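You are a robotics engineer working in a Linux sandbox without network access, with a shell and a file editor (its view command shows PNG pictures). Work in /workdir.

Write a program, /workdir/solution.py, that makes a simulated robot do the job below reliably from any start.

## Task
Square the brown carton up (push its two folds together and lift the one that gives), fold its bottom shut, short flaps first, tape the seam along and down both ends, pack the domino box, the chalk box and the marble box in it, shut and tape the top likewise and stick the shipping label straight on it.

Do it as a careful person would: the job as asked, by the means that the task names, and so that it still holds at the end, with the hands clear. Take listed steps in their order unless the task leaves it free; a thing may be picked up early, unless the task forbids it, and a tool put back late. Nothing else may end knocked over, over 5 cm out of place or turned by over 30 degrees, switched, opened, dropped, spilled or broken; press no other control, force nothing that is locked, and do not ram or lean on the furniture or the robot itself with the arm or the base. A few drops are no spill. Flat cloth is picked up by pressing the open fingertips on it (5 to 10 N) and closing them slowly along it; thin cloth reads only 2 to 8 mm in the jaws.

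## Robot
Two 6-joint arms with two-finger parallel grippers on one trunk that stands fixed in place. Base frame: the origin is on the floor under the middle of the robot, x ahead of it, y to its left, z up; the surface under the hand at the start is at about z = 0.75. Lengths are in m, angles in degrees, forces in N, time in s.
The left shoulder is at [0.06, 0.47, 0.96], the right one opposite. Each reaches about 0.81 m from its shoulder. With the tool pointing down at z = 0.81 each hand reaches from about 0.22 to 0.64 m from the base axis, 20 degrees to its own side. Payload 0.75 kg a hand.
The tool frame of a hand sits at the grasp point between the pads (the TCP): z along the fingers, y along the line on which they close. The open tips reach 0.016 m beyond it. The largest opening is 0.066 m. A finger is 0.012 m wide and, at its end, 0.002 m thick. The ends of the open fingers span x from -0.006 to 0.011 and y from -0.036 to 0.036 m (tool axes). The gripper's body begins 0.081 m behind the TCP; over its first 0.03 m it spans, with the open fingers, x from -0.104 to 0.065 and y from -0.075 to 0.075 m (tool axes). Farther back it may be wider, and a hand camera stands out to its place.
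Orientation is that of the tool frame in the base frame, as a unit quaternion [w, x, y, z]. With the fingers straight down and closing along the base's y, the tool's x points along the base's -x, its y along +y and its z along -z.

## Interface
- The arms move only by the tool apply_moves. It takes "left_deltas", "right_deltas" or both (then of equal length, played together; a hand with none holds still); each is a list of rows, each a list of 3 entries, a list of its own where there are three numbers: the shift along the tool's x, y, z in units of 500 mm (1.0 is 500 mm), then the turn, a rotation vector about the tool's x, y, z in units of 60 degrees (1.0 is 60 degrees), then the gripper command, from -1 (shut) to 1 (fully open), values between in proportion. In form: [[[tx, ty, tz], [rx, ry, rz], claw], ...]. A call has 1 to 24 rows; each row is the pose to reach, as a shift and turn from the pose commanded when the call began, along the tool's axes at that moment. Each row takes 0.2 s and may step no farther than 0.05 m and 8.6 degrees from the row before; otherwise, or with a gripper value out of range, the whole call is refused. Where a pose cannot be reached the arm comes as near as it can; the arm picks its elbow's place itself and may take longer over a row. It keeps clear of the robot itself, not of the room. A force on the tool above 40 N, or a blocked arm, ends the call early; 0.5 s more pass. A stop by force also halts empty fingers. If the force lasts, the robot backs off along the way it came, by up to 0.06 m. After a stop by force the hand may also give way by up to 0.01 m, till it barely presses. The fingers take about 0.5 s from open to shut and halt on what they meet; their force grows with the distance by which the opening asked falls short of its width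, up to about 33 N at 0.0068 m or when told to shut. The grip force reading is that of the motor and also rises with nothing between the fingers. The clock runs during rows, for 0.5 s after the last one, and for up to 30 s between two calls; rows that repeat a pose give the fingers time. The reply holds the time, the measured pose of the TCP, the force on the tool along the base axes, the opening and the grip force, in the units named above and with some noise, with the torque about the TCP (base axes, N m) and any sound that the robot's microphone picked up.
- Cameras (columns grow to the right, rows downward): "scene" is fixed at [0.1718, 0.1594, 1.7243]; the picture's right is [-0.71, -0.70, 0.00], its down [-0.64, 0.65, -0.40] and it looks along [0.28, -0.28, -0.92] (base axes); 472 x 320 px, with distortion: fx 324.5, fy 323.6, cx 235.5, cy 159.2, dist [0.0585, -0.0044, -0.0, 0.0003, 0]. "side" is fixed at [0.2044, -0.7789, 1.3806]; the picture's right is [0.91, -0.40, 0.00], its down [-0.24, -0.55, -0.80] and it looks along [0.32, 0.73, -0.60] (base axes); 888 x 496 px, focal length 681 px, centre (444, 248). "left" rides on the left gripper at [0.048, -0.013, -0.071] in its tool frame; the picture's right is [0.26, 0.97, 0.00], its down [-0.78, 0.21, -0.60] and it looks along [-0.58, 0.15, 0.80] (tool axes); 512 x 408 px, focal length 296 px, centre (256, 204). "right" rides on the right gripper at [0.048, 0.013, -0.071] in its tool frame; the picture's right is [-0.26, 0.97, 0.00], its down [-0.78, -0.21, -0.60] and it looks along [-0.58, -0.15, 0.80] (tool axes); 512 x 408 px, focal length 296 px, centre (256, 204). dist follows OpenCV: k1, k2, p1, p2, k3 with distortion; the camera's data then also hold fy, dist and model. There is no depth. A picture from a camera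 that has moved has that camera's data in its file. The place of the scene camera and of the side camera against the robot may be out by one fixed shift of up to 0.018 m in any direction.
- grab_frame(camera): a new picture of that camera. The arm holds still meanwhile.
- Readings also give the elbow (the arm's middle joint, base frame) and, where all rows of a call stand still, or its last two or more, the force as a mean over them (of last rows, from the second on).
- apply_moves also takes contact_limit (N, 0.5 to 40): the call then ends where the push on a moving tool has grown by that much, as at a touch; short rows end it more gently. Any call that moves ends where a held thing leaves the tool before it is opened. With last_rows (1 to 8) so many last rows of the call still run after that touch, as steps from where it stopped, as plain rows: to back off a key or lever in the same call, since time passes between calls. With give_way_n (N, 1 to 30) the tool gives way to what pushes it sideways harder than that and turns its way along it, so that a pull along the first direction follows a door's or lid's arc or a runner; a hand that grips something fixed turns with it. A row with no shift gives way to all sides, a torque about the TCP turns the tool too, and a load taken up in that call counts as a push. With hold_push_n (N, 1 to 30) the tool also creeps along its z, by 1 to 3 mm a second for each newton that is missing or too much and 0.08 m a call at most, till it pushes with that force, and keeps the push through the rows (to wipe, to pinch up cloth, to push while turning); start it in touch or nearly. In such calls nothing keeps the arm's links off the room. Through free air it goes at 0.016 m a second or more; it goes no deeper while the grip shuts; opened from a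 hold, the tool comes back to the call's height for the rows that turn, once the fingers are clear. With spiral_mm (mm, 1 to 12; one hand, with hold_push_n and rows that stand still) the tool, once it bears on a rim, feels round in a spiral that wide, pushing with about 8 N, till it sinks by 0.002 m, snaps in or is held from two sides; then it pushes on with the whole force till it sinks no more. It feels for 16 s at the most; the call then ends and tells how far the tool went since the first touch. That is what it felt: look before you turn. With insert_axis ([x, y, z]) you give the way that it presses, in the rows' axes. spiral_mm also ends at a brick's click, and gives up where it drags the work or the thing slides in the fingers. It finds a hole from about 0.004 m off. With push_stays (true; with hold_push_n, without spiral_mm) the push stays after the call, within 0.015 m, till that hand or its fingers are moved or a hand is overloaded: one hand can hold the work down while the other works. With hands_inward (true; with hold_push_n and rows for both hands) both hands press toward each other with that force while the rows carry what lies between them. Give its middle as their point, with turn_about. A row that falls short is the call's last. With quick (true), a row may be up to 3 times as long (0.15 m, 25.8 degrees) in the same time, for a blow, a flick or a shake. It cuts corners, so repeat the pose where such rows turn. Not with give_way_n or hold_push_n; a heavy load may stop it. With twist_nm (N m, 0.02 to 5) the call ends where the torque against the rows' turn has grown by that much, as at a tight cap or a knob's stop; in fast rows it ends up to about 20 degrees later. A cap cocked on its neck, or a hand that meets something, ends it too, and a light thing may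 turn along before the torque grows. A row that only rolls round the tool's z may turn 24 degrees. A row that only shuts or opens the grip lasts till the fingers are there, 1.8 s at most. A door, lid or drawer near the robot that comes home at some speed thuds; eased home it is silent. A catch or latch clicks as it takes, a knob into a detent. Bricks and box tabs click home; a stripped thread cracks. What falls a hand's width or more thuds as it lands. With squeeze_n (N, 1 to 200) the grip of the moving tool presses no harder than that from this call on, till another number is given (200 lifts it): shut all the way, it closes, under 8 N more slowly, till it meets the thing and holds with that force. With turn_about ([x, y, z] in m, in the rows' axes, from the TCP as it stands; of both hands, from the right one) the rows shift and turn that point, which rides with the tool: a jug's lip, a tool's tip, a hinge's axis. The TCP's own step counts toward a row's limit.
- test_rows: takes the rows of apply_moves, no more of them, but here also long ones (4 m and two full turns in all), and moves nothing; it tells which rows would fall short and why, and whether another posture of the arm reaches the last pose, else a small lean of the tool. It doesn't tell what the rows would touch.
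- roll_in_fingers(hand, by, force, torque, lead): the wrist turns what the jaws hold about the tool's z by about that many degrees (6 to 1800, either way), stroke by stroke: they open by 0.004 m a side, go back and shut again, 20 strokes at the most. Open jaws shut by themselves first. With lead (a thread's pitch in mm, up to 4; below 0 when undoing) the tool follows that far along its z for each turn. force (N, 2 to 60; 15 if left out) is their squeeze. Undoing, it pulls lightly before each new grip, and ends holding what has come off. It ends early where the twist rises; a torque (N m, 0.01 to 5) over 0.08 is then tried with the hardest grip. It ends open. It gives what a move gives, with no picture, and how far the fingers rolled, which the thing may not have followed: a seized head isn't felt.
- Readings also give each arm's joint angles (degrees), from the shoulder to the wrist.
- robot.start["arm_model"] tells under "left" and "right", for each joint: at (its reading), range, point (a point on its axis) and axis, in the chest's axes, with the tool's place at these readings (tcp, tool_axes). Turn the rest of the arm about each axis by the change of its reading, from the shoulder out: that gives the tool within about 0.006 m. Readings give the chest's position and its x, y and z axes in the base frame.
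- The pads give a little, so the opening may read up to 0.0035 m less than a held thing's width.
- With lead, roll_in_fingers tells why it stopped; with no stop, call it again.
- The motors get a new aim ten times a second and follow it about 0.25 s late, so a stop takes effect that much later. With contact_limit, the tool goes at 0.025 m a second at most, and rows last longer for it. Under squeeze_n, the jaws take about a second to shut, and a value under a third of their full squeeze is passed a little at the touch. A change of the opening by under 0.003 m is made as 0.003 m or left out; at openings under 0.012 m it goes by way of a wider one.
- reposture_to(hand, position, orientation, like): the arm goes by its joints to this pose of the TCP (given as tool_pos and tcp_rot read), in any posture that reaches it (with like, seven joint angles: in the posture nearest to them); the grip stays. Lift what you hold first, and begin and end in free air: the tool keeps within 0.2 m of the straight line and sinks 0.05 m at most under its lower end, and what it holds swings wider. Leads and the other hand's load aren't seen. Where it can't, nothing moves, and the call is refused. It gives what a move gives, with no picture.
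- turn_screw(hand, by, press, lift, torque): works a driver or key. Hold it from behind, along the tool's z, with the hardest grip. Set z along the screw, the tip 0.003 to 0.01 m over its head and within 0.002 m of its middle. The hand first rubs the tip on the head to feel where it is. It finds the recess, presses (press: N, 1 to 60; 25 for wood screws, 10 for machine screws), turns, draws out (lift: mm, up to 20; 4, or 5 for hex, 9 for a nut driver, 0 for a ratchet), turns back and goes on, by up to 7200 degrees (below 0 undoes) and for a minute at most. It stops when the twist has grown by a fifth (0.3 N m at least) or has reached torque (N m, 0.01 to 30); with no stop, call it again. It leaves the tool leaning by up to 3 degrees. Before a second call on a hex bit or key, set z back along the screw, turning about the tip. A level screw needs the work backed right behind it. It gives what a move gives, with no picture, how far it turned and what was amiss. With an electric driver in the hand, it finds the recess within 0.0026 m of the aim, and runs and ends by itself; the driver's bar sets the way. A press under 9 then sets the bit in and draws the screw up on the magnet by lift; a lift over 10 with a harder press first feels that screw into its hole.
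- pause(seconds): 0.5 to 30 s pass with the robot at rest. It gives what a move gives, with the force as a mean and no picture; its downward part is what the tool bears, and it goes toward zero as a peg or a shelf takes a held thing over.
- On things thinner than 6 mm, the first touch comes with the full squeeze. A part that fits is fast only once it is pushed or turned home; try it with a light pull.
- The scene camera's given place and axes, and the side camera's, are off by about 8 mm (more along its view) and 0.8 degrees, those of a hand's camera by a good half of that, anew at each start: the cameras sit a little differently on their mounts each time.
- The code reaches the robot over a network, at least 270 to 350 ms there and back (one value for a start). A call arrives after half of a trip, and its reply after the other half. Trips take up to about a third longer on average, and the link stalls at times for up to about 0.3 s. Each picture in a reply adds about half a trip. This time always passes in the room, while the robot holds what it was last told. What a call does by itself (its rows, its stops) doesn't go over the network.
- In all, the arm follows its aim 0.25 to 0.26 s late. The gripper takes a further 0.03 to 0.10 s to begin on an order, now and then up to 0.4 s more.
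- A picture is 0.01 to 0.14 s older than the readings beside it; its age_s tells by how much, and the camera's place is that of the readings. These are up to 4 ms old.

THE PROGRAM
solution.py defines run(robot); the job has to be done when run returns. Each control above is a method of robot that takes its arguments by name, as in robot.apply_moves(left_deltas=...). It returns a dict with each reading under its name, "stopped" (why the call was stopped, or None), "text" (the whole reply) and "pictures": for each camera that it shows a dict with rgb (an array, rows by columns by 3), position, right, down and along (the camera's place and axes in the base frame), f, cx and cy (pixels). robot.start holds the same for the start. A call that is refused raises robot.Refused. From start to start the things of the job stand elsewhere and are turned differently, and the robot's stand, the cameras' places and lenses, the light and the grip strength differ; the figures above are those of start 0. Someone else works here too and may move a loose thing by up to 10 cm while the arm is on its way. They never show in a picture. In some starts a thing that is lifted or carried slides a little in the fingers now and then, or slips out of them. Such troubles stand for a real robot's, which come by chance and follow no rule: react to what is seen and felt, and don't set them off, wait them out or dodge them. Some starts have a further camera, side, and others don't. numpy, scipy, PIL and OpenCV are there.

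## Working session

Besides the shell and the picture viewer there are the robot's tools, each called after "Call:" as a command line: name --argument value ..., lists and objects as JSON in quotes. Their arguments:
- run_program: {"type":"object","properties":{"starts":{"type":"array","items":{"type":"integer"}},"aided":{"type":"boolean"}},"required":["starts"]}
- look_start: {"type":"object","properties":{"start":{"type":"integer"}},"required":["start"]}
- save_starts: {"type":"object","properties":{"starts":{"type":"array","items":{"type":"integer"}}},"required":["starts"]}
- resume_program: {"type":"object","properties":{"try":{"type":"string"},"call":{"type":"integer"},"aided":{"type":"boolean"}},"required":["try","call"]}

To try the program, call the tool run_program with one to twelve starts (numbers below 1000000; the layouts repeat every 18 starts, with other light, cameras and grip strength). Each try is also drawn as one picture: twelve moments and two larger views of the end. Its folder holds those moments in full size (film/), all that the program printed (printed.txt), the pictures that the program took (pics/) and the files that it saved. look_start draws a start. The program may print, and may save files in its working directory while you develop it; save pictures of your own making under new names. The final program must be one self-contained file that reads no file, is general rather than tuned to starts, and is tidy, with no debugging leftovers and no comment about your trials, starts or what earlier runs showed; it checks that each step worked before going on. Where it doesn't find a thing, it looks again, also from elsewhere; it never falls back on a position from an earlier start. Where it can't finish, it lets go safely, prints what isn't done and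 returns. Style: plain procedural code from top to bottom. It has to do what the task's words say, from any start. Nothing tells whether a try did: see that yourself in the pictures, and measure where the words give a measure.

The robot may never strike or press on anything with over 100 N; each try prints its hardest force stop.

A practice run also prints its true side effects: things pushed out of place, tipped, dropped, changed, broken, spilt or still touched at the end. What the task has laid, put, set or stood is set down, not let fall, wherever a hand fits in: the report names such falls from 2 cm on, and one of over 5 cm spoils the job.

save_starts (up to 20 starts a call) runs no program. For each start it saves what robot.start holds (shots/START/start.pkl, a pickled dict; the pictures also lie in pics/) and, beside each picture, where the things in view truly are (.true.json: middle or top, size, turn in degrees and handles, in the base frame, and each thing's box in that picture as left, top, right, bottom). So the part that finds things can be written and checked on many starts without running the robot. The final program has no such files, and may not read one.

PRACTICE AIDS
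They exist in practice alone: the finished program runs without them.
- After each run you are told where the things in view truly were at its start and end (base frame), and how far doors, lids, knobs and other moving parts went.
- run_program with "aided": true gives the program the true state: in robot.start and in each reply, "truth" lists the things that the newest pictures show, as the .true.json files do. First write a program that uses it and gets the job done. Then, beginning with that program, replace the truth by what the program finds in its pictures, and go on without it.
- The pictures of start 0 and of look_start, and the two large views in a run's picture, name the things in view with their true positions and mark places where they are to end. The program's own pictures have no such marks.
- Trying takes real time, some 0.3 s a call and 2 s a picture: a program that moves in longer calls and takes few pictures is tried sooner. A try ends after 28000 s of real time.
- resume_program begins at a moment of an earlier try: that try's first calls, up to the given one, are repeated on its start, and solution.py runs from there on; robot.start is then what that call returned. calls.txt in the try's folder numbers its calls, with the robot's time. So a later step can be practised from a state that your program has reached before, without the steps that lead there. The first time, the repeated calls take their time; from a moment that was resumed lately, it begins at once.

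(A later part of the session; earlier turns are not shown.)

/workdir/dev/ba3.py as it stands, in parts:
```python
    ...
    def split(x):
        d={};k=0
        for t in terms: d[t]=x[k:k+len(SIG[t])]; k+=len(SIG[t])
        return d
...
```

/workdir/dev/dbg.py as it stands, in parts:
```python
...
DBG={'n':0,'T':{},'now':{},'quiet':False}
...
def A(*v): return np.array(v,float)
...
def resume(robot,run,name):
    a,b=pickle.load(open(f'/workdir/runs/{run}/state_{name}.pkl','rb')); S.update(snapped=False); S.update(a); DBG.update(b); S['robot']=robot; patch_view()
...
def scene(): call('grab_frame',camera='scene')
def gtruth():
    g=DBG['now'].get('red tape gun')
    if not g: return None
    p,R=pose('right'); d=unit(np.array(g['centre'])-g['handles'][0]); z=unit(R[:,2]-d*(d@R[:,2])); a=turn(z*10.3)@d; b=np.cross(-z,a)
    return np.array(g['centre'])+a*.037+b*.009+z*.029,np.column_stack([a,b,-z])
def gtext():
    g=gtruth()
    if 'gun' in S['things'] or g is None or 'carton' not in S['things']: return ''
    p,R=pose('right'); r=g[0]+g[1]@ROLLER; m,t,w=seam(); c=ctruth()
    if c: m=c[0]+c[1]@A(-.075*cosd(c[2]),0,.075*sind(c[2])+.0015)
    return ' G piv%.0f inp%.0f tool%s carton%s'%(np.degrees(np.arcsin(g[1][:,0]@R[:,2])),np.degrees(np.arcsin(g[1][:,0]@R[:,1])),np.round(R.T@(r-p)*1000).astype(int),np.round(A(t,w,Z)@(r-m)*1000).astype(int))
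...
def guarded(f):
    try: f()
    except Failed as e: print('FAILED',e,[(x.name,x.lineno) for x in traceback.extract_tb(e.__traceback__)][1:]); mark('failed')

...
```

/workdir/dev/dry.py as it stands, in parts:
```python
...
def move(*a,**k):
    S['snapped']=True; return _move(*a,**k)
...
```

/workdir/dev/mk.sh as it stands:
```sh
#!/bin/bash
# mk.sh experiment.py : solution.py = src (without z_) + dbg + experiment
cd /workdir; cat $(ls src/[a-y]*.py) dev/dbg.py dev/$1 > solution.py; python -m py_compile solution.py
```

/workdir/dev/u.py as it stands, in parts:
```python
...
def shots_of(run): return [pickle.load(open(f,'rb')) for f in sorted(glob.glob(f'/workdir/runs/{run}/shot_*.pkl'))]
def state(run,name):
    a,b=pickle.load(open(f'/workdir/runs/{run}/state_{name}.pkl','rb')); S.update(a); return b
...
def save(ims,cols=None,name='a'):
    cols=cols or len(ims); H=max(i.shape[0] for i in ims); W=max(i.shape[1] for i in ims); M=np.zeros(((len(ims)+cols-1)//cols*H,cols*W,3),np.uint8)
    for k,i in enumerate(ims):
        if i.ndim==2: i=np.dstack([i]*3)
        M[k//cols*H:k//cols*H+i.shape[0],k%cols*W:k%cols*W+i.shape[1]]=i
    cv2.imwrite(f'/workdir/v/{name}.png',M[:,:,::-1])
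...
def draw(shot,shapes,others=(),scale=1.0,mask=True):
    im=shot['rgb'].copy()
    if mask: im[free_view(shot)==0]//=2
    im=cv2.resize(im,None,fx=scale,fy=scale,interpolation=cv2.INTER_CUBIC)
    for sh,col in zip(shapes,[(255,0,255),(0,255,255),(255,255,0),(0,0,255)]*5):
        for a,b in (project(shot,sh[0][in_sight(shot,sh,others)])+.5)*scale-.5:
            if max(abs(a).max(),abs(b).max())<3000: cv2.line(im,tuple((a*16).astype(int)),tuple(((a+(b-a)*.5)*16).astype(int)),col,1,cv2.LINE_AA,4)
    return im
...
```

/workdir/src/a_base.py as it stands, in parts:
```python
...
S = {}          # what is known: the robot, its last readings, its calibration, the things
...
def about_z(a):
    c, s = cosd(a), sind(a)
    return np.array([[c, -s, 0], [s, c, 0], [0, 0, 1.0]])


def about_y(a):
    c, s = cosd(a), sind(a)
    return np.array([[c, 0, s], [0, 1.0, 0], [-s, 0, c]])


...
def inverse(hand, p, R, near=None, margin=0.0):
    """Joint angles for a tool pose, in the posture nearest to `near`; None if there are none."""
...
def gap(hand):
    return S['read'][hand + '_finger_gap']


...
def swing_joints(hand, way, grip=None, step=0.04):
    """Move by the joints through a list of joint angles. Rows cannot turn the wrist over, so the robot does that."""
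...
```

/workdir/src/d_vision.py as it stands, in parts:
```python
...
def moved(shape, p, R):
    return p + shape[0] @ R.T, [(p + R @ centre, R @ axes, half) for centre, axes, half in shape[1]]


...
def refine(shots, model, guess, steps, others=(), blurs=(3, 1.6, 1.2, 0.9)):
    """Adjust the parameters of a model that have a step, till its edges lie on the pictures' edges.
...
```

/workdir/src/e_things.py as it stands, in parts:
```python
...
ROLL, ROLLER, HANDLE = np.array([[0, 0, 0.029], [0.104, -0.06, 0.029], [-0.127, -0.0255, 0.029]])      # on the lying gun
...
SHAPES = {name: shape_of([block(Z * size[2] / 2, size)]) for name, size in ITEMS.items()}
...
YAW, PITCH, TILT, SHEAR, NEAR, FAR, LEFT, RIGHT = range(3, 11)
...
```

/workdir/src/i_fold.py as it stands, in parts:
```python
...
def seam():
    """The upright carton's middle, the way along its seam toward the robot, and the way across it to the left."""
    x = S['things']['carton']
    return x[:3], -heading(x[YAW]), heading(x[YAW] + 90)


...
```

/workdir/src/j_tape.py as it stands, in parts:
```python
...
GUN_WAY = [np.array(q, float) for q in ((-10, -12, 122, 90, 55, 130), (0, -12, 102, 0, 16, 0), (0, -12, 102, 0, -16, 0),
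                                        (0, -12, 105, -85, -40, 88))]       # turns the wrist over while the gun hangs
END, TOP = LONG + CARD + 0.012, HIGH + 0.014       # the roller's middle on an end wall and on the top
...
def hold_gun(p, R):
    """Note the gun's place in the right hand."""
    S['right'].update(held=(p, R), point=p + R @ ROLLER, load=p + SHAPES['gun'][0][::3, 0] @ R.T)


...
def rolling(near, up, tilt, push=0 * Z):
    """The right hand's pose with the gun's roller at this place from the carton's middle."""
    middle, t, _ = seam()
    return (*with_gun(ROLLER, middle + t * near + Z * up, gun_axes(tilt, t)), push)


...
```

Call:
resume_program --try "073_start2" --call 436 --aided true

```text
start 2: the program ran to its end; ended at 1011 s after 20 calls; force stops 0; side effects: parcel back top is still touched; parcel front top is still touched; parcel gun is still touched; picture: runs/074_start2/film.png
truly, at the start (base frame, m): brown carton middle [0.44, -0.13, 0.752], turned -105.0 degrees; domino box middle [0.317, 0.127, 0.773], turned -94.0 degrees; brown carton inside top [0.397, -0.118, 0.828], turned -105.0 degrees; chalk box middle [0.407, 0.101, 0.77], turned -87.0 degrees; marble box middle [0.414, 0.21, 0.778], turned -83.0 degrees; shipping label middle [0.532, 0.123, 0.831], turned -91.0 degrees; brown carton front bottom flap middle [0.354, -0.106, 0.752], turned to 0.0 degrees (shut 90.0, open 0.0); brown carton left bottom flap middle [0.367, -0.073, 0.758], turned to 0.0 degrees (shut 90.0, open 0.0); brown carton back bottom flap middle [0.314, -0.251, 0.761], turned to 0.0 degrees (shut 90.0, open 0.0); brown carton left wall middle [0.449, -0.096, 0.758], turned to 2.0 degrees (shut 90.0, open 0.0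); black packing board middle [0.433, 0.16, 0.753], turned -91.0 degrees; brown carton back wall middle [0.4, -0.274, 0.761], turned to 178.0 degrees (shut 90.0, open 0.0); brown carton left top flap middle [0.531, -0.118, 0.758], turned to 0.0 degrees (shut 90.0, open 0.0); brown carton front top flap middle [0.525, -0.153, 0.752], turned to 0.0 degrees (shut 90.0, open 0.0); label feeder middle [0.558, 0.123, 0.793], turned -91.0 degrees; brown carton back top flap middle [0.486, -0.298, 0.761], turned to 0.0 degrees (shut 90.0, open 0.0)
truly, at the end (base frame, m): brown carton middle [0.363, -0.232, 0.802], turned 158.0 degrees; domino box middle [0.353, -0.143, 0.774], turned -22.0 degrees; chalk box middle [0.361, -0.145, 0.805], turned -21.0 degrees; marble box middle [0.463, -0.19, 0.78], turned -111.0 degrees; shipping label middle [0.532, 0.123, 0.831], turned -91.0 degrees; brown carton right top flap middle [0.321, -0.13, 0.849], turned to 90.0 degrees (shut 90.0, open 0.0); brown carton back top flap middle [0.401, -0.123, 0.853], turned to 90.3 degrees (shut 90.0, open 0.0); brown carton right wall middle [0.286, -0.117, 0.802], turned to 87.4 degrees (shut 90.0, open 0.0); brown carton front top flap middle [0.377, -0.196, 0.853], turned to 90.3 degrees (shut 90.0, open 0.0); red tape gun middle [0.62, -0.244, 1.009], turned 134.0 degrees; brown carton right bottom flap middle [0.321, -0.13, 0.755], turned to 89.7 degrees (shut 90.0, open 0.0); brown carton back wall middle [0.415, -0.087, 0.802], turned to 92.6 degrees (shut 90.0, open 0.0); brown carton back bottom flap middle [0.401, -0.123, 0.752], turned to 90.0 degrees (shut 90.0, open 0.0); brown carton left top flap middle [0.457, -0.189, 0.849], turned to 90.0 degrees (shut 90.0, open 0.0);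 brown carton front bottom flap middle [0.377, -0.196, 0.752], turned to 90.0 degrees (shut 90.0, open 0.0); brown carton left bottom flap middle [0.457, -0.189, 0.755], turned to 89.7 degrees (shut 90.0, open 0.0)
truly, parts that move: brown carton front bottom flap turns from 90 (shut) to 0 (open) degrees: 0 at the start, 0 to 90.2 on the way, 90 at the end; brown carton left bottom flap turns from 90 (shut) to 0 (open) degrees: 0 at the start, 0 to 89.8 on the way, 89.7 at the end; brown carton back bottom flap turns from 90 (shut) to 0 (open) degrees: 0 at the start, 0 to 90.1 on the way, 90 at the end; brown carton left wall turns from 90 (shut) to 0 (open) degrees: 2 at the start, 2 to 87.4 on the way, 87.4 at the end; brown carton back wall turns from 90 (shut) to 0 (open) degrees: 178 at the start, 92.6 to 178 on the way, 92.6 at the end; brown carton left top flap turns from 90 (shut) to 0 (open) degrees: 0 at the start, 0 to 103.9 on the way, 90 at the end; brown carton front top flap turns from 90 (shut) to 0 (open) degrees: 0 at the start, -32.2 to 90.3 on the way, 90.3 at the end; brown carton back top flap turns from 90 (shut) to 0 (open) degrees: 0 at the start, -28.6 to 90.3 on the way, 90.3 at the end
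.08] gap 0.0229 tilt 13.0  G piv4 inp-5 tool[195  23   8] carton[-124   18   -1] C[ 389 -160  802] y-22.4 up[ []
up 440 F [-4.3  0.3 -9.4] T [-0.19 -0.79  0.1 ] gap 0.0232 tilt 12.0  G piv4 inp-7 tool[196  19   9] carton[-124   17   31] C[ 389 -160  802] y-22.4 up[ []
back 441 F [ 6.8 -4.1 -2.5] T [-0.11  0.09  0.07] gap 0.0218 tilt 14.0  G piv4 inp-0 tool[195  40   8] carton[-157   17   58] C[ 389 -160  802] y-22.4 up[ []
near 442 F [-1.7  1.  -1.9] T [ 0.22 -0.04 -0.13] gap 0.0218 tilt 14.0  G piv4 inp0 tool[194  41   9] carton[-137   18    1] C[ 389 -160  802] y-22.4 up[ []
press11 443 F [-12.4   3.5  -8.9] T [ 0.01 -0.98  0.04] gap 0.0239 tilt 11.0  G piv4 inp-10 tool[200   6   9] carton[-126   18   -9] C[ 389 -160  802] y-22.4 up[ []
up 444 F [ -4.    0.1 -10.2] T [-0.23 -0.85  0.09] gap 0.0243 tilt 11.0  G piv5 inp-11 tool[199   4  12] carton[-125   21   23] C[ 389 -160  802] y-22.4 up[ []
back 445 F [ 8.  -4.5 -3. ] T [-0.13  0.03  0.08] gap 0.0218 tilt 14.0  G piv4 inp0 tool[198  41   9] carton[-153   19   55] C[ 389 -160  802] y-22.4 up[ []
near 446 F [-0.9  1.1 -1.3] T [ 0.22 -0.05 -0.1 ] gap 0.0218 tilt 13.0  G piv4 inp-1 tool[199  38  10] carton[-139   20   -6] C[ 389 -160  802] y-22.4 up[ []
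press14 447 F [-11.8   4.4  -8.8] T [ 0.06 -1.08 -0.22] gap 0.0252 tilt 10.0  G piv5 inp-14 tool[204  -8  13] carton[-125   23  -16] C[ 389 -160  802] y-22.4 up[ []
up 448 F [-5.8  0.4 -9.3] T [-0.14 -0.97  0.15] gap 0.0254 tilt 10.0  G piv5 inp-15 tool[205 -11  12] carton[-126   21   14] C[ 389 -160  802] y-22.4 up[ []
back 449 F [ 8.2 -4.6 -3.3] T [-0.13  0.08  0.1 ] gap 0.0218 tilt 14.0  G piv5 inp-0 tool[205  39  12] carton[-153   20   49] C[ 389 -160  802] y-22.4 up[ []
near 450 F [-0.8  0.9 -0.4] T [ 0.21  0.01 -0.13] gap 0.0218 tilt 13.0  G piv5 inp-1 tool[205  39  11] carton[-137   21  -12] C[ 389 -160  802] y-22.4 up[ []
press17 451 F [-13.8   3.5  -8.7] T [-0.01 -1.32 -0.02] gap 0.0265 tilt 9.0  G piv6 inp-17 tool[210 -20  14] carton[-123   24  -26] C[ 389 -160  802] y-22.4 up[ []
up 452 F [ -5.9   0.4 -10. ] T [-0.25 -1.19 -0.03] gap 0.0266 tilt 9.0  G piv5 inp-18 tool[210 -23  13] carton[-124   22    6] C[ 389 -160  802] y-22.4 up[ []
back 453 F [ 7.4 -4.2 -3.3] T [-0.09  0.09  0.08] gap 0.0218 tilt 13.0  G piv6 inp-1 tool[212  38  13] carton[-153   21   41] C[ 389 -160  802] y-22.4 up[ []
far 454 F [-0.2 -0.4 -8.7] T [-0.09  0.02  0.12] gap 0.0218 tilt 13.0  G piv6 inp-0 tool[212  39  14] carton[-164   23   81] C[ 389 -160  802] y-22.4 up[ []
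```

```bash
cd /workdir && cat runs/074_start2/printed.txt | cut -c1-220; ls runs/074_start2/pics
```

```text
near 438 F [-1.3  1.6 -1.9] T [ 0.18  0.   -0.1 ] gap 0.0218 tilt 14.0  G piv3 inp-0 tool[191  40   7] carton[-138   19    4] C[ 389 -160  802] y-22.4 up[ []
press8 439 F [-12.4   4.3  -7.3] T [ 0.14 -0.88 -0.08] gap 0.0229 tilt 13.0  G piv4 inp-5 tool[195  23   8] carton[-124   18   -1] C[ 389 -160  802] y-22.4 up[ []
up 440 F [-4.3  0.3 -9.4] T [-0.19 -0.79  0.1 ] gap 0.0232 tilt 12.0  G piv4 inp-7 tool[196  19   9] carton[-124   17   31] C[ 389 -160  802] y-22.4 up[ []
back 441 F [ 6.8 -4.1 -2.5] T [-0.11  0.09  0.07] gap 0.0218 tilt 14.0  G piv4 inp-0 tool[195  40   8] carton[-157   17   58] C[ 389 -160  802] y-22.4 up[ []
near 442 F [-1.7  1.  -1.9] T [ 0.22 -0.04 -0.13] gap 0.0218 tilt 14.0  G piv4 inp0 tool[194  41   9] carton[-137   18    1] C[ 389 -160  802] y-22.4 up[ []
press11 443 F [-12.4   3.5  -8.9] T [ 0.01 -0.98  0.04] gap 0.0239 tilt 11.0  G piv4 inp-10 tool[200   6   9] carton[-126   18   -9] C[ 389 -160  802] y-22.4 up[ []
up 444 F [ -4.    0.1 -10.2] T [-0.23 -0.85  0.09] gap 0.0243 tilt 11.0  G piv5 inp-11 tool[199   4  12] carton[-125   21   23] C[ 389 -160  802] y-22.4 up[ []
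back 445 F [ 8.  -4.5 -3. ] T [-0.13  0.03  0.08] gap 0.0218 tilt 14.0  G piv4 inp0 tool[198  41   9] carton[-153   19   55] C[ 389 -160  802] y-22.4 up[ []
near 446 F [-0.9  1.1 -1.3] T [ 0.22 -0.05 -0.1 ] gap 0.0218 tilt 13.0  G piv4 inp-1 tool[199  38  10] carton[-139   20   -6] C[ 389 -160  802] y-22.4 up[ []
press14 447 F [-11.8   4.4  -8.8] T [ 0.06 -1.08 -0.22] gap 0.0252 tilt 10.0  G piv5 inp-14 tool[204  -8  13] carton[-125   23  -16] C[ 389 -160  802] y-22.4 up[ []
up 448 F [-5.8  0.4 -9.3] T [-0.14 -0.97  0.15] gap 0.0254 tilt 10.0  G piv5 inp-15 tool[205 -11  12] carton[-126   21   14] C[ 389 -160  802] y-22.4 up[ []
back 449 F [ 8.2 -4.6 -3.3] T [-0.13  0.08  0.1 ] gap 0.0218 tilt 14.0  G piv5 inp-0 tool[205  39  12] carton[-153   20   49] C[ 389 -160  802] y-22.4 up[ []
near 450 F [-0.8  0.9 -0.4] T [ 0.21  0.01 -0.13] gap 0.0218 tilt 13.0  G piv5 inp-1 tool[205  39  11] carton[-137   21  -12] C[ 389 -160  802] y-22.4 up[ []
press17 451 F [-13.8   3.5  -8.7] T [-0.01 -1.32 -0.02] gap 0.0265 tilt 9.0  G piv6 inp-17 tool[210 -20  14] carton[-123   24  -26] C[ 389 -160  802] y-22.4 up[ []
up 452 F [ -5.9   0.4 -10. ] T [-0.25 -1.19 -0.03] gap 0.0266 tilt 9.0  G piv5 inp-18 tool[210 -23  13] carton[-124   22    6] C[ 389 -160  802] y-22.4 up[ []
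back 453 F [ 7.4 -4.2 -3.3] T [-0.09  0.09  0.08] gap 0.0218 tilt 13.0  G piv6 inp-1 tool[212  38  13] carton[-153   21   41] C[ 389 -160  802] y-22.4 up[ []
far 454 F [-0.2 -0.4 -8.7] T [-0.09  0.02  0.12] gap 0.0218 tilt 13.0  G piv6 inp-0 tool[212  39  14] carton[-164   23   81] C[ 389 -160  802] y-22.4 up[ []
515_scene.json
515_scene.png
516_left.json
516_left.png
```

View /workdir/runs/074_start2/film.png

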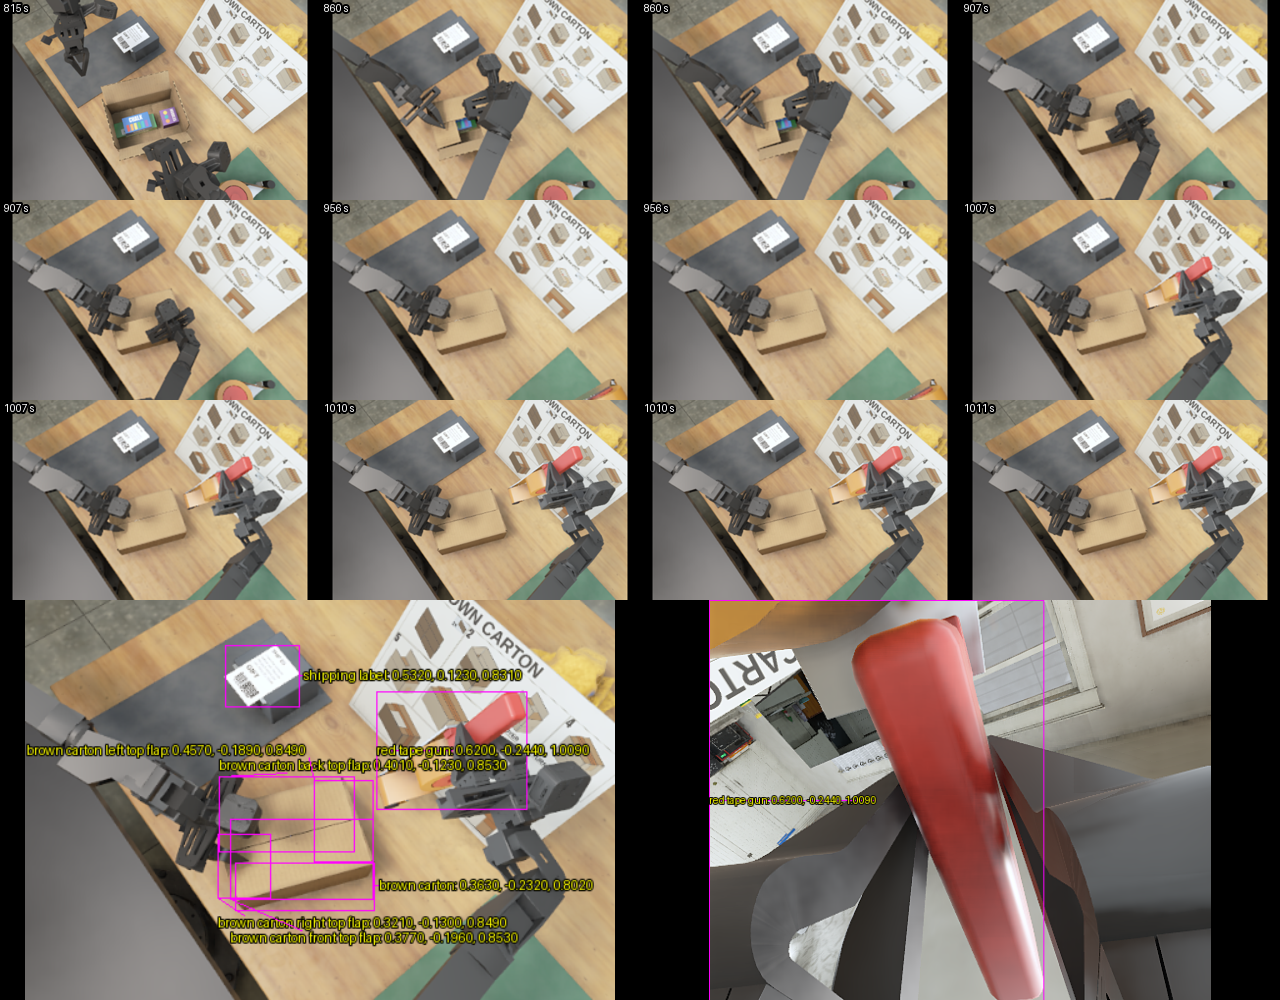

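```bash
cd /workdir
cat > dev/e54.py <<'E'
def lg(tag):
    m,t,w=seam(); r=S['read']; g=gtruth()
    print(tag,DBG['n'],'T',np.round(A(t,w,Z)@r['right_torque'],2),'gap',gap('right'),'tilt',g and np.round(np.degrees(np.arcsin(g[1][:,0]@t))),gtext(),[l for l in r['text'].split('\n') if 'heard' in l])
    return 'rip' in r['text']
def stages():
    _, t, w = seam()
    swing_joints('right', [inverse('right', *rolling(-END - 0.025, 0.13, 10)[:2], near=GUN_WAY[-1])])
    p,R=S['right']['held']
    for F,off,tilt in ((8,.018,14),(8,.018,24),(10,.018,6)):
        hold_gun(p+A(0.008,0,off),R)
        move(right=rolling(-END - 0.012, 0, tilt), step=0.02, hold=1); lg('near')
        move(right=rolling(-END, 0, tilt, t * F), step=0.003, hold=2); a=lg('press%d'%F)
        move(right=rolling(-END, .035, tilt, t * F), step=0.006); b=lg('up')
        move(right=rolling(-END-.03, .06, 14), step=0.006,hold=1); c=lg('back')
        if a or b or c: break
    move(right=rolling(-END-.04, .1, 14), step=0.006,hold=1); lg('far'); scene()
def run(robot):
    resume(robot,'073_start2','gun2'); DBG['quiet']=True
    guarded(stages)
E
bash dev/mk.sh e54.py
```

```text
(no output)
```

Call:
resume_program --try "073_start2" --call 436 --aided true

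```text
start 2: the program ran to its end; ended at 985 s after 7 calls; force stops 0; side effects: parcel back top is still touched; parcel front top is still touched; parcel gun is still touched; picture: runs/075_start2/film.png
truly, at the start (base frame, m): brown carton middle [0.44, -0.13, 0.752], turned -105.0 degrees; domino box middle [0.317, 0.127, 0.773], turned -94.0 degrees; brown carton inside top [0.397, -0.118, 0.828], turned -105.0 degrees; chalk box middle [0.407, 0.101, 0.77], turned -87.0 degrees; marble box middle [0.414, 0.21, 0.778], turned -83.0 degrees; shipping label middle [0.532, 0.123, 0.831], turned -91.0 degrees; brown carton front bottom flap middle [0.354, -0.106, 0.752], turned to 0.0 degrees (shut 90.0, open 0.0); brown carton left bottom flap middle [0.367, -0.073, 0.758], turned to 0.0 degrees (shut 90.0, open 0.0); brown carton back bottom flap middle [0.314, -0.251, 0.761], turned to 0.0 degrees (shut 90.0, open 0.0); brown carton left wall middle [0.449, -0.096, 0.758], turned to 2.0 degrees (shut 90.0, open 0.0); black packing board middle [0.433, 0.16, 0.753], turned -91.0 degrees; brown carton back wall middle [0.4, -0.274, 0.761], turned to 178.0 degrees (shut 90.0, open 0.0); brown carton left top flap middle [0.531, -0.118, 0.758], turned to 0.0 degrees (shut 90.0, open 0.0); brown carton front top flap middle [0.525, -0.153, 0.752], turned to 0.0 degrees (shut 90.0, open 0.0); label feeder middle [0.558, 0.123, 0.793], turned -91.0 degrees; brown carton back top flap middle [0.486, -0.298, 0.761], turned to 0.0 degrees (shut 90.0, open 0.0)
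truly, at the end (base frame, m): brown carton middle [0.363, -0.232, 0.802], turned 158.0 degrees; shipping label middle [0.532, 0.123, 0.831], turned -91.0 degrees; brown carton right top flap middle [0.321, -0.13, 0.849], turned to 90.0 degrees (shut 90.0, open 0.0); red tape gun middle [0.619, -0.263, 1.034], turned 142.0 degrees; brown carton back top flap middle [0.401, -0.123, 0.853], turned to 90.3 degrees (shut 90.0, open 0.0); brown carton right wall middle [0.286, -0.117, 0.802], turned to 87.4 degrees (shut 90.0, open 0.0); brown carton front top flap middle [0.377, -0.196, 0.853], turned to 90.3 degrees (shut 90.0, open 0.0); brown carton back wall middle [0.415, -0.087, 0.802], turned to 92.6 degrees (shut 90.0, open 0.0); brown carton left top flap middle [0.457, -0.189, 0.849], turned to 90.0 degrees (shut 90.0, open 0.0); brown carton left wall middle [0.493, -0.202, 0.802], turned to 87.4 degrees (shut 90.0, open 0.0); carton leaflet middle [0.754, -0.195, 0.883], turned -88.0 degrees; black packing board middle [0.433, 0.16, 0.753], turned -91.0 degrees; label feeder middle [0.558, 0.123, 0.793], turned -91.0 degrees; green side board middle [0.42, -0.553, 0.753], turned -89.0 degrees
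truly, parts that move: brown carton front bottom flap turns from 90 (shut) to 0 (open) degrees: 0 at the start, 0 to 0 on the way, 0 at the end; brown carton left bottom flap turns from 90 (shut) to 0 (open) degrees: 0 at the start, 0 to 0 on the way, 0 at the end; brown carton back bottom flap turns from 90 (shut) to 0 (open) degrees: 0 at the start, 0 to 0 on the way, 0 at the end; brown carton left wall turns from 90 (shut) to 0 (open) degrees: 2 at the start, 2 to 87.4 on the way, 87.4 at the end; brown carton back wall turns from 90 (shut) to 0 (open) degrees: 178 at the start, 92.6 to 178 on the way, 92.6 at the end; brown carton left top flap turns from 90 (shut) to 0 (open) degrees: 0 at the start, 0 to 90 on the way, 90 at the end; brown carton front top flap turns from 90 (shut) to 0 (open) degrees: 0 at the start, 0 to 90.3 on the way, 90.3 at the end; brown carton back top flap turns from 90 (shut) to 0 (open) degrees: 0 at the start, 0 to 90.3 on the way, 90.3 at the end
near 438 T [ 0.18  0.   -0.1 ] gap 0.0218 tilt 14.0  G piv4 inp0 tool[191  41   8] carton[-141    0   12] []
press8 439 T [-0.02 -0.85 -0.02] gap 0.0229 tilt 14.0  G piv3 inp-5 tool[196  23   6] carton[-125   -2    8] ['heard: rip']
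up 440 T [-0.17 -0.75  0.11] gap 0.0232 tilt 12.0  G piv4 inp-7 tool[196  17   9] carton[-126   -1   38] ['heard: rip']
back 441 T [-0.11  0.07  0.08] gap 0.0218 tilt 14.0  G piv4 inp0 tool[195  41   8] carton[-156   -2   67] []
far 442 T [-0.08 -0.    0.07] gap 0.0218 tilt 14.0  G piv4 inp-0 tool[195  39   8] carton[-169    0  106] []
```

```bash
cd /workdir
python - <<'E'
exec(open('/workdir/dev/u.py').read())
rd=lambda f: cv2.imread(f)[:,:,::-1]
a=rd('runs/074_start2/pics/516_left.png'); b=rd('runs/074_start2/pics/515_scene.png')
s=[x for x in shots_of('070_start2') if x['n']==142][0]
print(glob.glob('runs/075_start2/pics/*png'))
c=rd(glob.glob('runs/075_start2/pics/*scene.png')[0])
save([a,s['rgb'],cv2.resize(b[60:264,150:406],None,fx=2,fy=2,interpolation=cv2.INTER_CUBIC),cv2.resize(c[60:264,150:406],None,fx=2,fy=2,interpolation=cv2.INTER_CUBIC)],2)
E
cat src/d_vision.py
```

```text
['runs/075_start2/pics/503_scene.png']


# ---------------------------------------------------------------- fitting shapes to pictures

def line_edges(*corners, piece=0.02):
    """A chain of straight lines cut into short pieces: an array of (start, end)."""
    chains = [np.linspace(a, b, int(norm(np.subtract(b, a)) / piece + 0.7) + 1) for a, b in zip(corners, corners[1:])]
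    return np.concatenate([np.stack([chain[:-1], chain[1:]], 1) for chain in chains])


def ring_edges(centre, radius, count):
    points = centre + radius * np.array([heading(a) for a in np.linspace(0, 360, count + 1)])
    return np.stack([points[:-1], points[1:]], 1)


def block_edges(box):
    centre, R, half = box
    pieces = []
    for k in range(3):
        line = np.linspace(-half[k], half[k], int(half[k] * 100 + 0.63) + 1)[:, None] * R[:, k]
        for i, j in ((1, 1), (1, -1), (-1, 1), (-1, -1)):
            points = centre + line + i * half[k - 1] * R[:, k - 1] + j * half[k - 2] * R[:, k - 2]
            pieces.append(np.stack([points[:-1], points[1:]], 1))
    return np.concatenate(pieces)


def shape_of(blocks):
    """A shape is an array of edge pieces with a list of the blocks that fill it."""
    return np.concatenate([block_edges(box) for box in blocks]), list(blocks)


def moved(shape, p, R):
    return p + shape[0] @ R.T, [(p + R @ centre, R @ axes, half) for centre, axes, half in shape[1]]


def hidden(eye, points, blocks):
    """Which points are hidden from the eye by the blocks."""
    out = np.zeros(len(points), bool)
    for centre, R, half in blocks:
        start, way = (eye - centre) @ R, (points - eye) @ R + 1e-9
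        a, b = (0.0004 - half - start) / way, (half - 0.0004 - start) / way
        near, far = np.minimum(a, b).max(1), np.maximum(a, b).min(1)
        out |= (near < far) & (near < 1) & (far > 0)
    return out


def free_view(shot):
    """The pixels of a picture that show neither the hand's own fingers, nor the other arm, nor a load."""
    if 'free' not in shot:
        free = np.zeros(shot['rgb'].shape[:2], np.uint8)
        free[3:-3, 3:-3] = 1
        for points in shot['masks']:
            points = points[(points - shot['p']) @ shot['R'][:, 2] > 0.008]
            if len(points) > 2:
                hull = cv2.convexHull(np.clip(project(shot, points), -3000, 3000).astype(np.int32))
                cv2.fillConvexPoly(free, hull, 0)
                cv2.polylines(free, [hull], True, 0, 16)
        shot['free'] = free
    return shot['free']


def slopes(shot, blur):
    """The colour steps across the picture's columns and rows, as relative changes."""
    level = np.log(shot['rgb'].astype(np.float32) + 25)
    level = cv2.GaussianBlur(level + 1.5 * (level - level.mean(2, keepdims=True)), (0, 0), blur)
    return [cv2.Sobel(level, cv2.CV_32F, *way, ksize=1) * 1.25 * (blur + 0.5) for way in ((1, 0), (0, 1))]


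def sample(image, pixels):
    flat = pixels.reshape(-1, 2).astype(np.float32)
    padded = np.resize(flat, (len(flat) // 1000 + 1, 1000, 2))
    values = cv2.remap(image, padded, None, cv2.INTER_LINEAR).reshape(padded.size // 2, -1)
    return values[:len(flat)].reshape(pixels.shape[:-1] + values.shape[1:])


def edge_strength(shot, steps, ends, samples=4, most=1.0):
    """How clearly each piece with these ends (..., 2, 2) lies on an edge of the picture, and how much it counts."""
    along = ends[..., 1, :] - ends[..., 0, :]
    length = np.linalg.norm(along, axis=-1) + 1e-6
    pixels = ends[..., :1, :] + (np.arange(samples)[:, None] + 0.5) / samples * along[..., None, :]
    right, down = (sample(image, pixels).mean(-2) for image in steps)
    step = np.linalg.norm(right * along[..., 1:] - down * along[..., :1], axis=-1) / length
    seen = sample(free_view(shot), pixels).min((-1, -2)) * np.minimum(length / 10, 1)
    return (np.log1p(np.minimum(step, most) / 0.03) - 0.7) * seen, seen


def in_sight(shot, shape, others=()):
    middle = shape[0].mean(1)
    return ~hidden(shot['p'], middle, [*shape[1], *others]) & ((middle - shot['p']) @ shot['R'][:, 2] > 0.03)


def best_shots(shots, shape, count):
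    """The pictures that show most of a shape."""
    def shown(shot):
        ends = project(shot, shape[0][in_sight(shot, shape)])
        return (sample(free_view(shot), ends).min((1, 2)) * np.linalg.norm(ends[:, 1] - ends[:, 0], axis=1) ** 0.5).sum()
    return sorted(shots, key=shown, reverse=True)[:count] if len(shots) > count else shots


def distinct(found, keep, angle):
    """The best few places out of (score, x, y, yaw) that differ from each other."""
    best = []
    for _, x, y, yaw in sorted(found, reverse=True):
        if len(best) < keep and all(np.hypot(x - b[0], y - b[1]) > 0.025 or abs(wrap(yaw - b[2])) > angle for b in best):
            best.append((x, y, yaw))
    return best


def edge_places(shots, model, guess, yaws, reach, keep, bare=0.0):
    """The likeliest places of a model within `reach` of a guess and with so much bare table round, going by its edges."""
    line = np.arange(-reach, reach + 0.001, 0.008)
    grid = np.stack(np.meshgrid(line, line, [0], indexing='ij'), -1).reshape(-1, 3)
    grid = grid[bare_round(guess[:3] + grid) >= bare] if bare else grid
    steps, found = [slopes(shot, 3.5) for shot in shots], []
    for yaw in yaws:
        shape, score = model(np.r_[guess[:3], yaw, guess[4:]]), np.zeros(len(grid))
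        for shot, step in zip(shots, steps):
            seen = in_sight(shot, shape)
            pieces = shape[0][seen][::1 + seen.sum() // 90]
            if len(pieces):
                ends = project(shot, grid[:, None, None] + pieces).astype(np.float32)
                score += edge_strength(shot, step, ends, 1, 0.25)[0].sum(1) * seen.sum() / len(pieces)
        found += [(score[k], *(guess[:2] + grid[k, :2]), yaw) for k in np.argsort(-score)[:12]]
    return [np.r_[x, y, guess[2], yaw, guess[4:]] for x, y, yaw in distinct(found, keep, 14)]


def coloured(shot, hue):
    """How well each pixel agrees with a hue in degrees, or with white for None."""
    tone, depth, light = np.moveaxis(cv2.cvtColor(shot['rgb'].astype(np.float32) / 255, cv2.COLOR_RGB2HSV), 2, 0)
    if hue is None:
        return ramp(depth, 0.22, 0.12) * ramp(light, 0.55, 0.7)
    width = 20 if abs(wrap(hue - 20)) < 30 else 32
    return ramp(np.abs(wrap(tone - hue)), width, width / 2) * ramp(depth, 0.12, 0.22) * ramp(light, 0.1, 0.2)


CELL = 0.004
CELLS = np.stack(np.meshgrid(np.arange(0.1, 0.9, CELL), np.arange(-0.85, 0.65, CELL), indexing='ij'), -1)


def bare_round(points):
    """How far the table is bare, or covered by the carton alone, round each point."""
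    cells = np.clip(np.round((points[..., :2] - CELLS[0, 0]) / CELL).astype(int), 0, np.array(CELLS.shape[:2]) - 1)
    return S['bare'][cells[..., 0], cells[..., 1]]


def colour_map(shots, hue, z):
    """How well each cell of the level z agrees with a hue, mostly by the pictures that show it steeply and near."""
    points = np.dstack([CELLS, np.full(CELLS.shape[:2], z)])
    total, count = np.zeros(CELLS.shape[:2]), np.full(CELLS.shape[:2], 0.15)
    for shot in shots:
        pixels = project(shot, points)
        sight = points - shot['p']
        seen = sample(free_view(shot), pixels)[..., 0] * (sight @ shot['R'][:, 2] > 0.03)
        seen = seen * sight[..., 2] ** 2 / (sight ** 2).sum(-1) ** 2
        total, count = total + seen * sample(coloured(shot, hue), pixels)[..., 0], count + seen
    return total / count


def colour_places(shots, hue, z, patches, yaws, keep):
    """The likeliest (x, y, yaw) of a thing whose top at the level z has patches (x, y, length, width) of a hue."""
    picture_of, found = colour_map(shots, hue, z), []
    line = np.arange(-55, 56) * CELL
    around = np.stack(np.meshgrid(line, line, indexing='ij'), -1)
    for yaw in yaws:
        local = around @ about_z(yaw)[:2, :2]
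        outside = np.array([(np.abs(local - patch[:2]) - np.divide(patch[2:], 2)).max(-1) for patch in patches])
        inner, rim = outside.min(0) < 0, (outside.min(0) > 0.014) & (outside[0] < 0.034)
        score = cv2.filter2D(picture_of, -1, inner / inner.sum() - 2.5 * rim / rim.sum(), borderType=cv2.BORDER_CONSTANT)
        peaks = (score > 0.12) & (score == cv2.dilate(score, np.ones((9, 9), np.uint8)))
        found += [(value, *cell, yaw) for value, cell in zip(score[peaks], CELLS[peaks])]
    return distinct(found, keep, 180)


def refine(shots, model, guess, steps, others=(), blurs=(3, 1.6, 1.2, 0.9)):
    """Adjust the parameters of a model that have a step, till its edges lie on the pictures' edges.

    Gives the parameters, the edges' mean strength and their total strength."""
    x, steps = np.array(guess, float), np.diag(steps)[np.nonzero(steps)]
    random, size = np.random.default_rng(0), len(steps)
    for blur in blurs:
        shape, offsets, tables, weights, rates = model(x), np.arange(-15, 16) * blur * 0.4, [], [], []
        changed = np.array([model(x + step)[0].mean(1) for step in steps])
        for shot in shots:
            seen = in_sight(shot, shape, others)
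            ends = project(shot, shape[0][seen])
            normal = (ends[:, 1] - ends[:, 0])[:, ::-1] * [1, -1]
            normal /= np.linalg.norm(normal, axis=1)[:, None] + 1e-9
            table, weight = edge_strength(shot, slopes(shot, blur), ends[:, None] + offsets[:, None, None] * normal[:, None, None])
            rate_of = ((project(shot, changed[:, seen]) - project(shot, shape[0][seen].mean(1))) * normal).sum(-1)
            used = weight[:, 15] > 0
            tables, weights, rates = tables + [table[used]], weights + [weight[used, 15]], rates + [rate_of[:, used]]
        table, rates, kept = np.vstack(tables), np.hstack(rates) / (blur * 0.4), np.zeros((1, size))
        for spread in (blur + 1.5) * 0.82 ** np.arange(20):
            moves = (random.uniform(size=(160, size)) < 3 / size) * random.normal(0, spread, (160, size))
            trials = np.vstack([kept, kept[random.integers(len(kept), size=160)] + moves])
            at = np.clip(15 + trials @ rates, 0, 29.999)
            row, low = np.arange(len(table)), at.astype(int)
            total = (table[row, low] * (1 + low - at) + table[row, low + 1] * (at - low)).sum(1)
            order = np.argsort(0.02 * (trials ** 2).sum(1) - total)
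            kept = trials[order[:2 + int(4 * spread)]]
        x = x + kept[0] @ steps
    return x, float(total[order[0]] / max(np.hstack(weights).sum(), 12)), float(total[order[0]])
```

View /workdir/v/a.png

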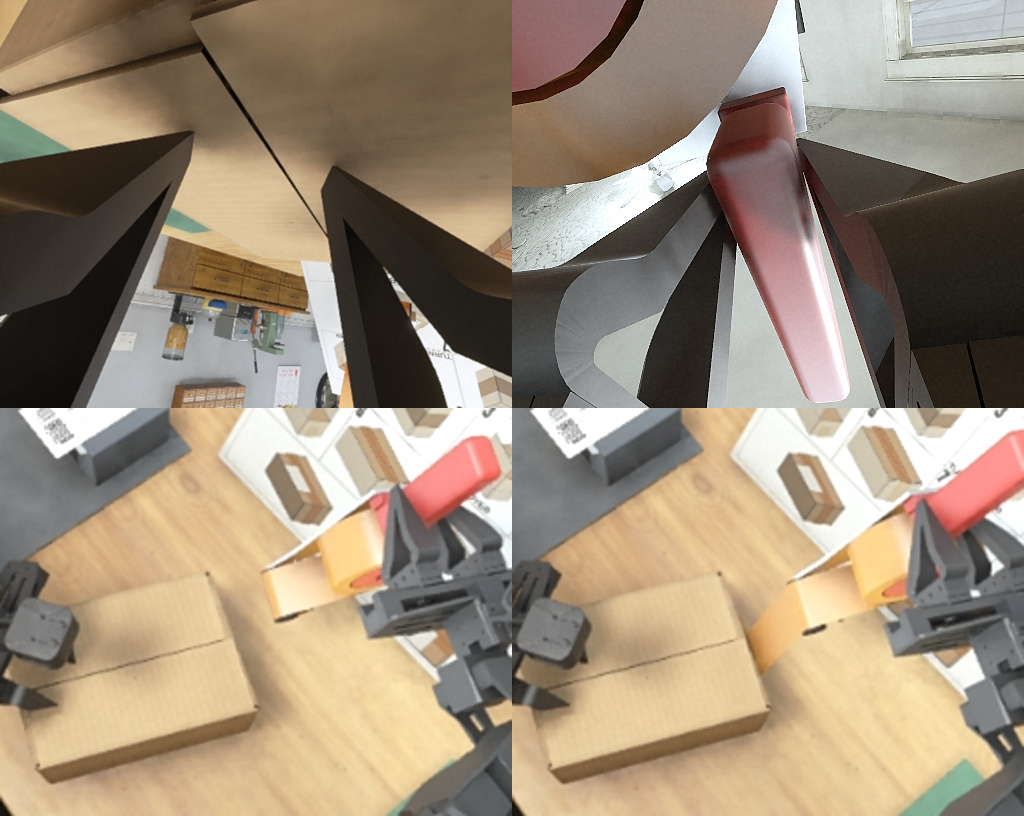

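```bash
cd /workdir && cat src/b_calib.py | sed -n 1,75p; ls runs/073_start2/film runs/074_start2/film; for r in 045 046 048 049 050 051 052 053 054 055; do echo $r $(ls runs/${r}_start1/pics | grep 'right.png' | tr '\n' ' '); done
```

```text
# ---------------------------------------------------------------- cameras and their calibration

SURVEY = {
    'left': [[67, 0, 110, -21, 75, 52], [67, -5, 112, -21, 53, 111], [38, 30, 58, 7, 93, 89],
             [0, 19, 117, 78, 80, 24], [33, 6, 128, 97, 45, 23], [-9, 8, 131, 79, 69, -12],
             [38, 29, 65, 18, 89, -50], [18, 15, 82, 14, 88, -94], [72, 0, 109, -34, 90, -26]],
    'right': [[39, 21, 68, 5, 102, 79], [56, 8, 102, -24, 70, 96], [53, -16, 121, 26, 43, 61],
              [72, 6, 117, -42, 93, 9], [71, 8, 119, -56, 70, -5], [24, 19, 83, 14, 80, -82],
              [37, 34, 45, 3, 115, -58], [-2, 26, 107, 72, 85, -4], [-19, -6, 133, 56, 65, 3]]}


def begin(robot):
    S.update(robot=robot, read=robot.start, table=0.75, things={}, snapped=False)
    for hand in HANDS:
        p, R = read_pose(hand)
        shot = robot.start['pictures'][hand]
        Rc = Rotation.from_matrix(np.column_stack([shot['right'], shot['down'], shot['along']])).as_matrix()
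        S[hand] = dict(offset=np.zeros(6), friction=np.ones(6), grip=1.0,
                       mount=(R.T @ (shot['position'] - p), R.T @ Rc))
    for hand in HANDS:
        empty(hand)
        sync(hand)


def camera_pose(hand, q, mount):
    p, R = forward(hand, q)
    return p + R @ mount[0], R @ mount[1]


def picture(hand):
    """A picture from a hand, with its camera's calibrated place."""
    shot = call('grab_frame', camera=hand)['pictures'][hand]
    return situated(dict(rgb=np.asarray(shot['rgb'], np.uint8), f=shot['f'], c=np.array([shot['cx'], shot['cy']]) - 0.5,
                         hand=hand, q=read_joints(hand), other=read_joints(OTHER[hand]), gap=gap(hand)))


def situated(shot):
    """Add to a picture where its camera was and which parts of the robot stand in its view."""
    hand, other = shot['hand'], OTHER[shot['hand']]
    q = shot['q'] + S[hand]['offset']
    shot['p'], shot['R'] = camera_pose(hand, q, S[hand]['mount'])
    shot['tool'] = p, R = forward(hand, q)
    finger = np.vstack([FINGER, FINGER_ROOT]) + [0, shot['gap'] / 2, 0]
    elbow, wrist, p2, R2 = links(other, shot['other'] + S[other]['offset'])
    ball = 0.05 * np.vstack([np.eye(3), -np.eye(3)])
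    points = p2 + gripper_points(0.05) @ R2.T
    shot['masks'] = [p + finger @ R.T, p + finger * [1, -1, 1] @ R.T, points[:2 * len(FINGER)], points[2 * len(FINGER):],
                     np.vstack([wrist + ball, elbow + ball])]
    shot['masks'] += [at + S[h]['load'] @ axes.T for h, at, axes in ((hand, p, R), (other, p2, R2)) if S[h]['load'] is not None]
    return shot


def project(shot, points):
    local = (np.asarray(points, float) - shot['p']) @ shot['R']
    return shot['c'] + shot['f'] * local[..., :2] / np.maximum(local[..., 2:], 1e-3)


def rays(shot, pixels):
    flat = (np.asarray(pixels, float) - shot['c']) / shot['f']
    return np.concatenate([flat, np.ones(flat.shape[:-1] + (1,))], -1) @ shot['R'].T


def on_level(shot, pixels, z):
    d = rays(shot, pixels)
    return shot['p'] + d * ((z - shot['p'][2]) / np.minimum(d[..., 2], -1e-3))[..., None]


def feature_tracks(shots):
    """Spots of texture seen in three or more pictures: picture index, spot index, pixel, first guess of the spots."""
    sift = cv2.SIFT_create(2500, contrastThreshold=0.01)
    found = []
    for shot in shots:
        keys, words = sift.detectAndCompute(cv2.cvtColor(shot['rgb'], cv2.COLOR_RGB2GRAY), None)
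runs/073_start2/film:
00_409s.png
01_458s.png
02_483s.png
03_539s.png
04_598s.png
05_631s.png
06_701s.png
07_739s.png
08_822s.png
09_912s.png
10_961s.png
11_1030s.png

runs/074_start2/film:
00_815s.png
01_860s.png
02_860s.png
03_907s.png
04_907s.png
05_956s.png
06_956s.png
07_1007s.png
08_1007s.png
09_1010s.png
10_1010s.png
11_1011s.png
045 151_right.png 162_right.png
046 163_right.png 176_right.png
048 164_right.png
049
050 154_right.png 157_right.png 159_right.png 161_right.png 164_right.png
051 177_right.png
052 178_right.png
053 179_right.png
054 231_right.png
055 232_right.png
```

```bash
cd /workdir && cat > dev/t.py <<'E'
exec(open('/workdir/dev/u.py').read())
D=state('070_start2','gun')
s=[x for x in shots_of('070_start2') if x['n']==142][0]
print(s.keys()); 
s['masks']=[]; s.pop('free',None)
p,R=s['tool']; hp,hR=S['right']['held']
def model(x):
    K=about_y(x[2])@about_z(x[3])
    return moved(SHAPES['gun'],p+R@(A(x[0],x[4],x[1])+K@hp),R@K@hR)
x,st,tot=refine([s],model,np.zeros(5),[.0005,.0005,.3,.2,.0002],blurs=(5,3,1.6,1.2))
print(x,st,tot)
save([draw(s,[model(np.zeros(5))],scale=1.5,mask=False),draw(s,[model(x)],scale=1.5,mask=False)])
E
python dev/t.py
```

```text
dict_keys(['rgb', 'f', 'c', 'hand', 'q', 'other', 'gap', 'p', 'R', 'tool', 'masks', 'n', 'truth', 'things'])
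[ 0.0013 -0.0011  1.0879  0.653   0.0003] 2.0140360467472256 64.44915349591122
```

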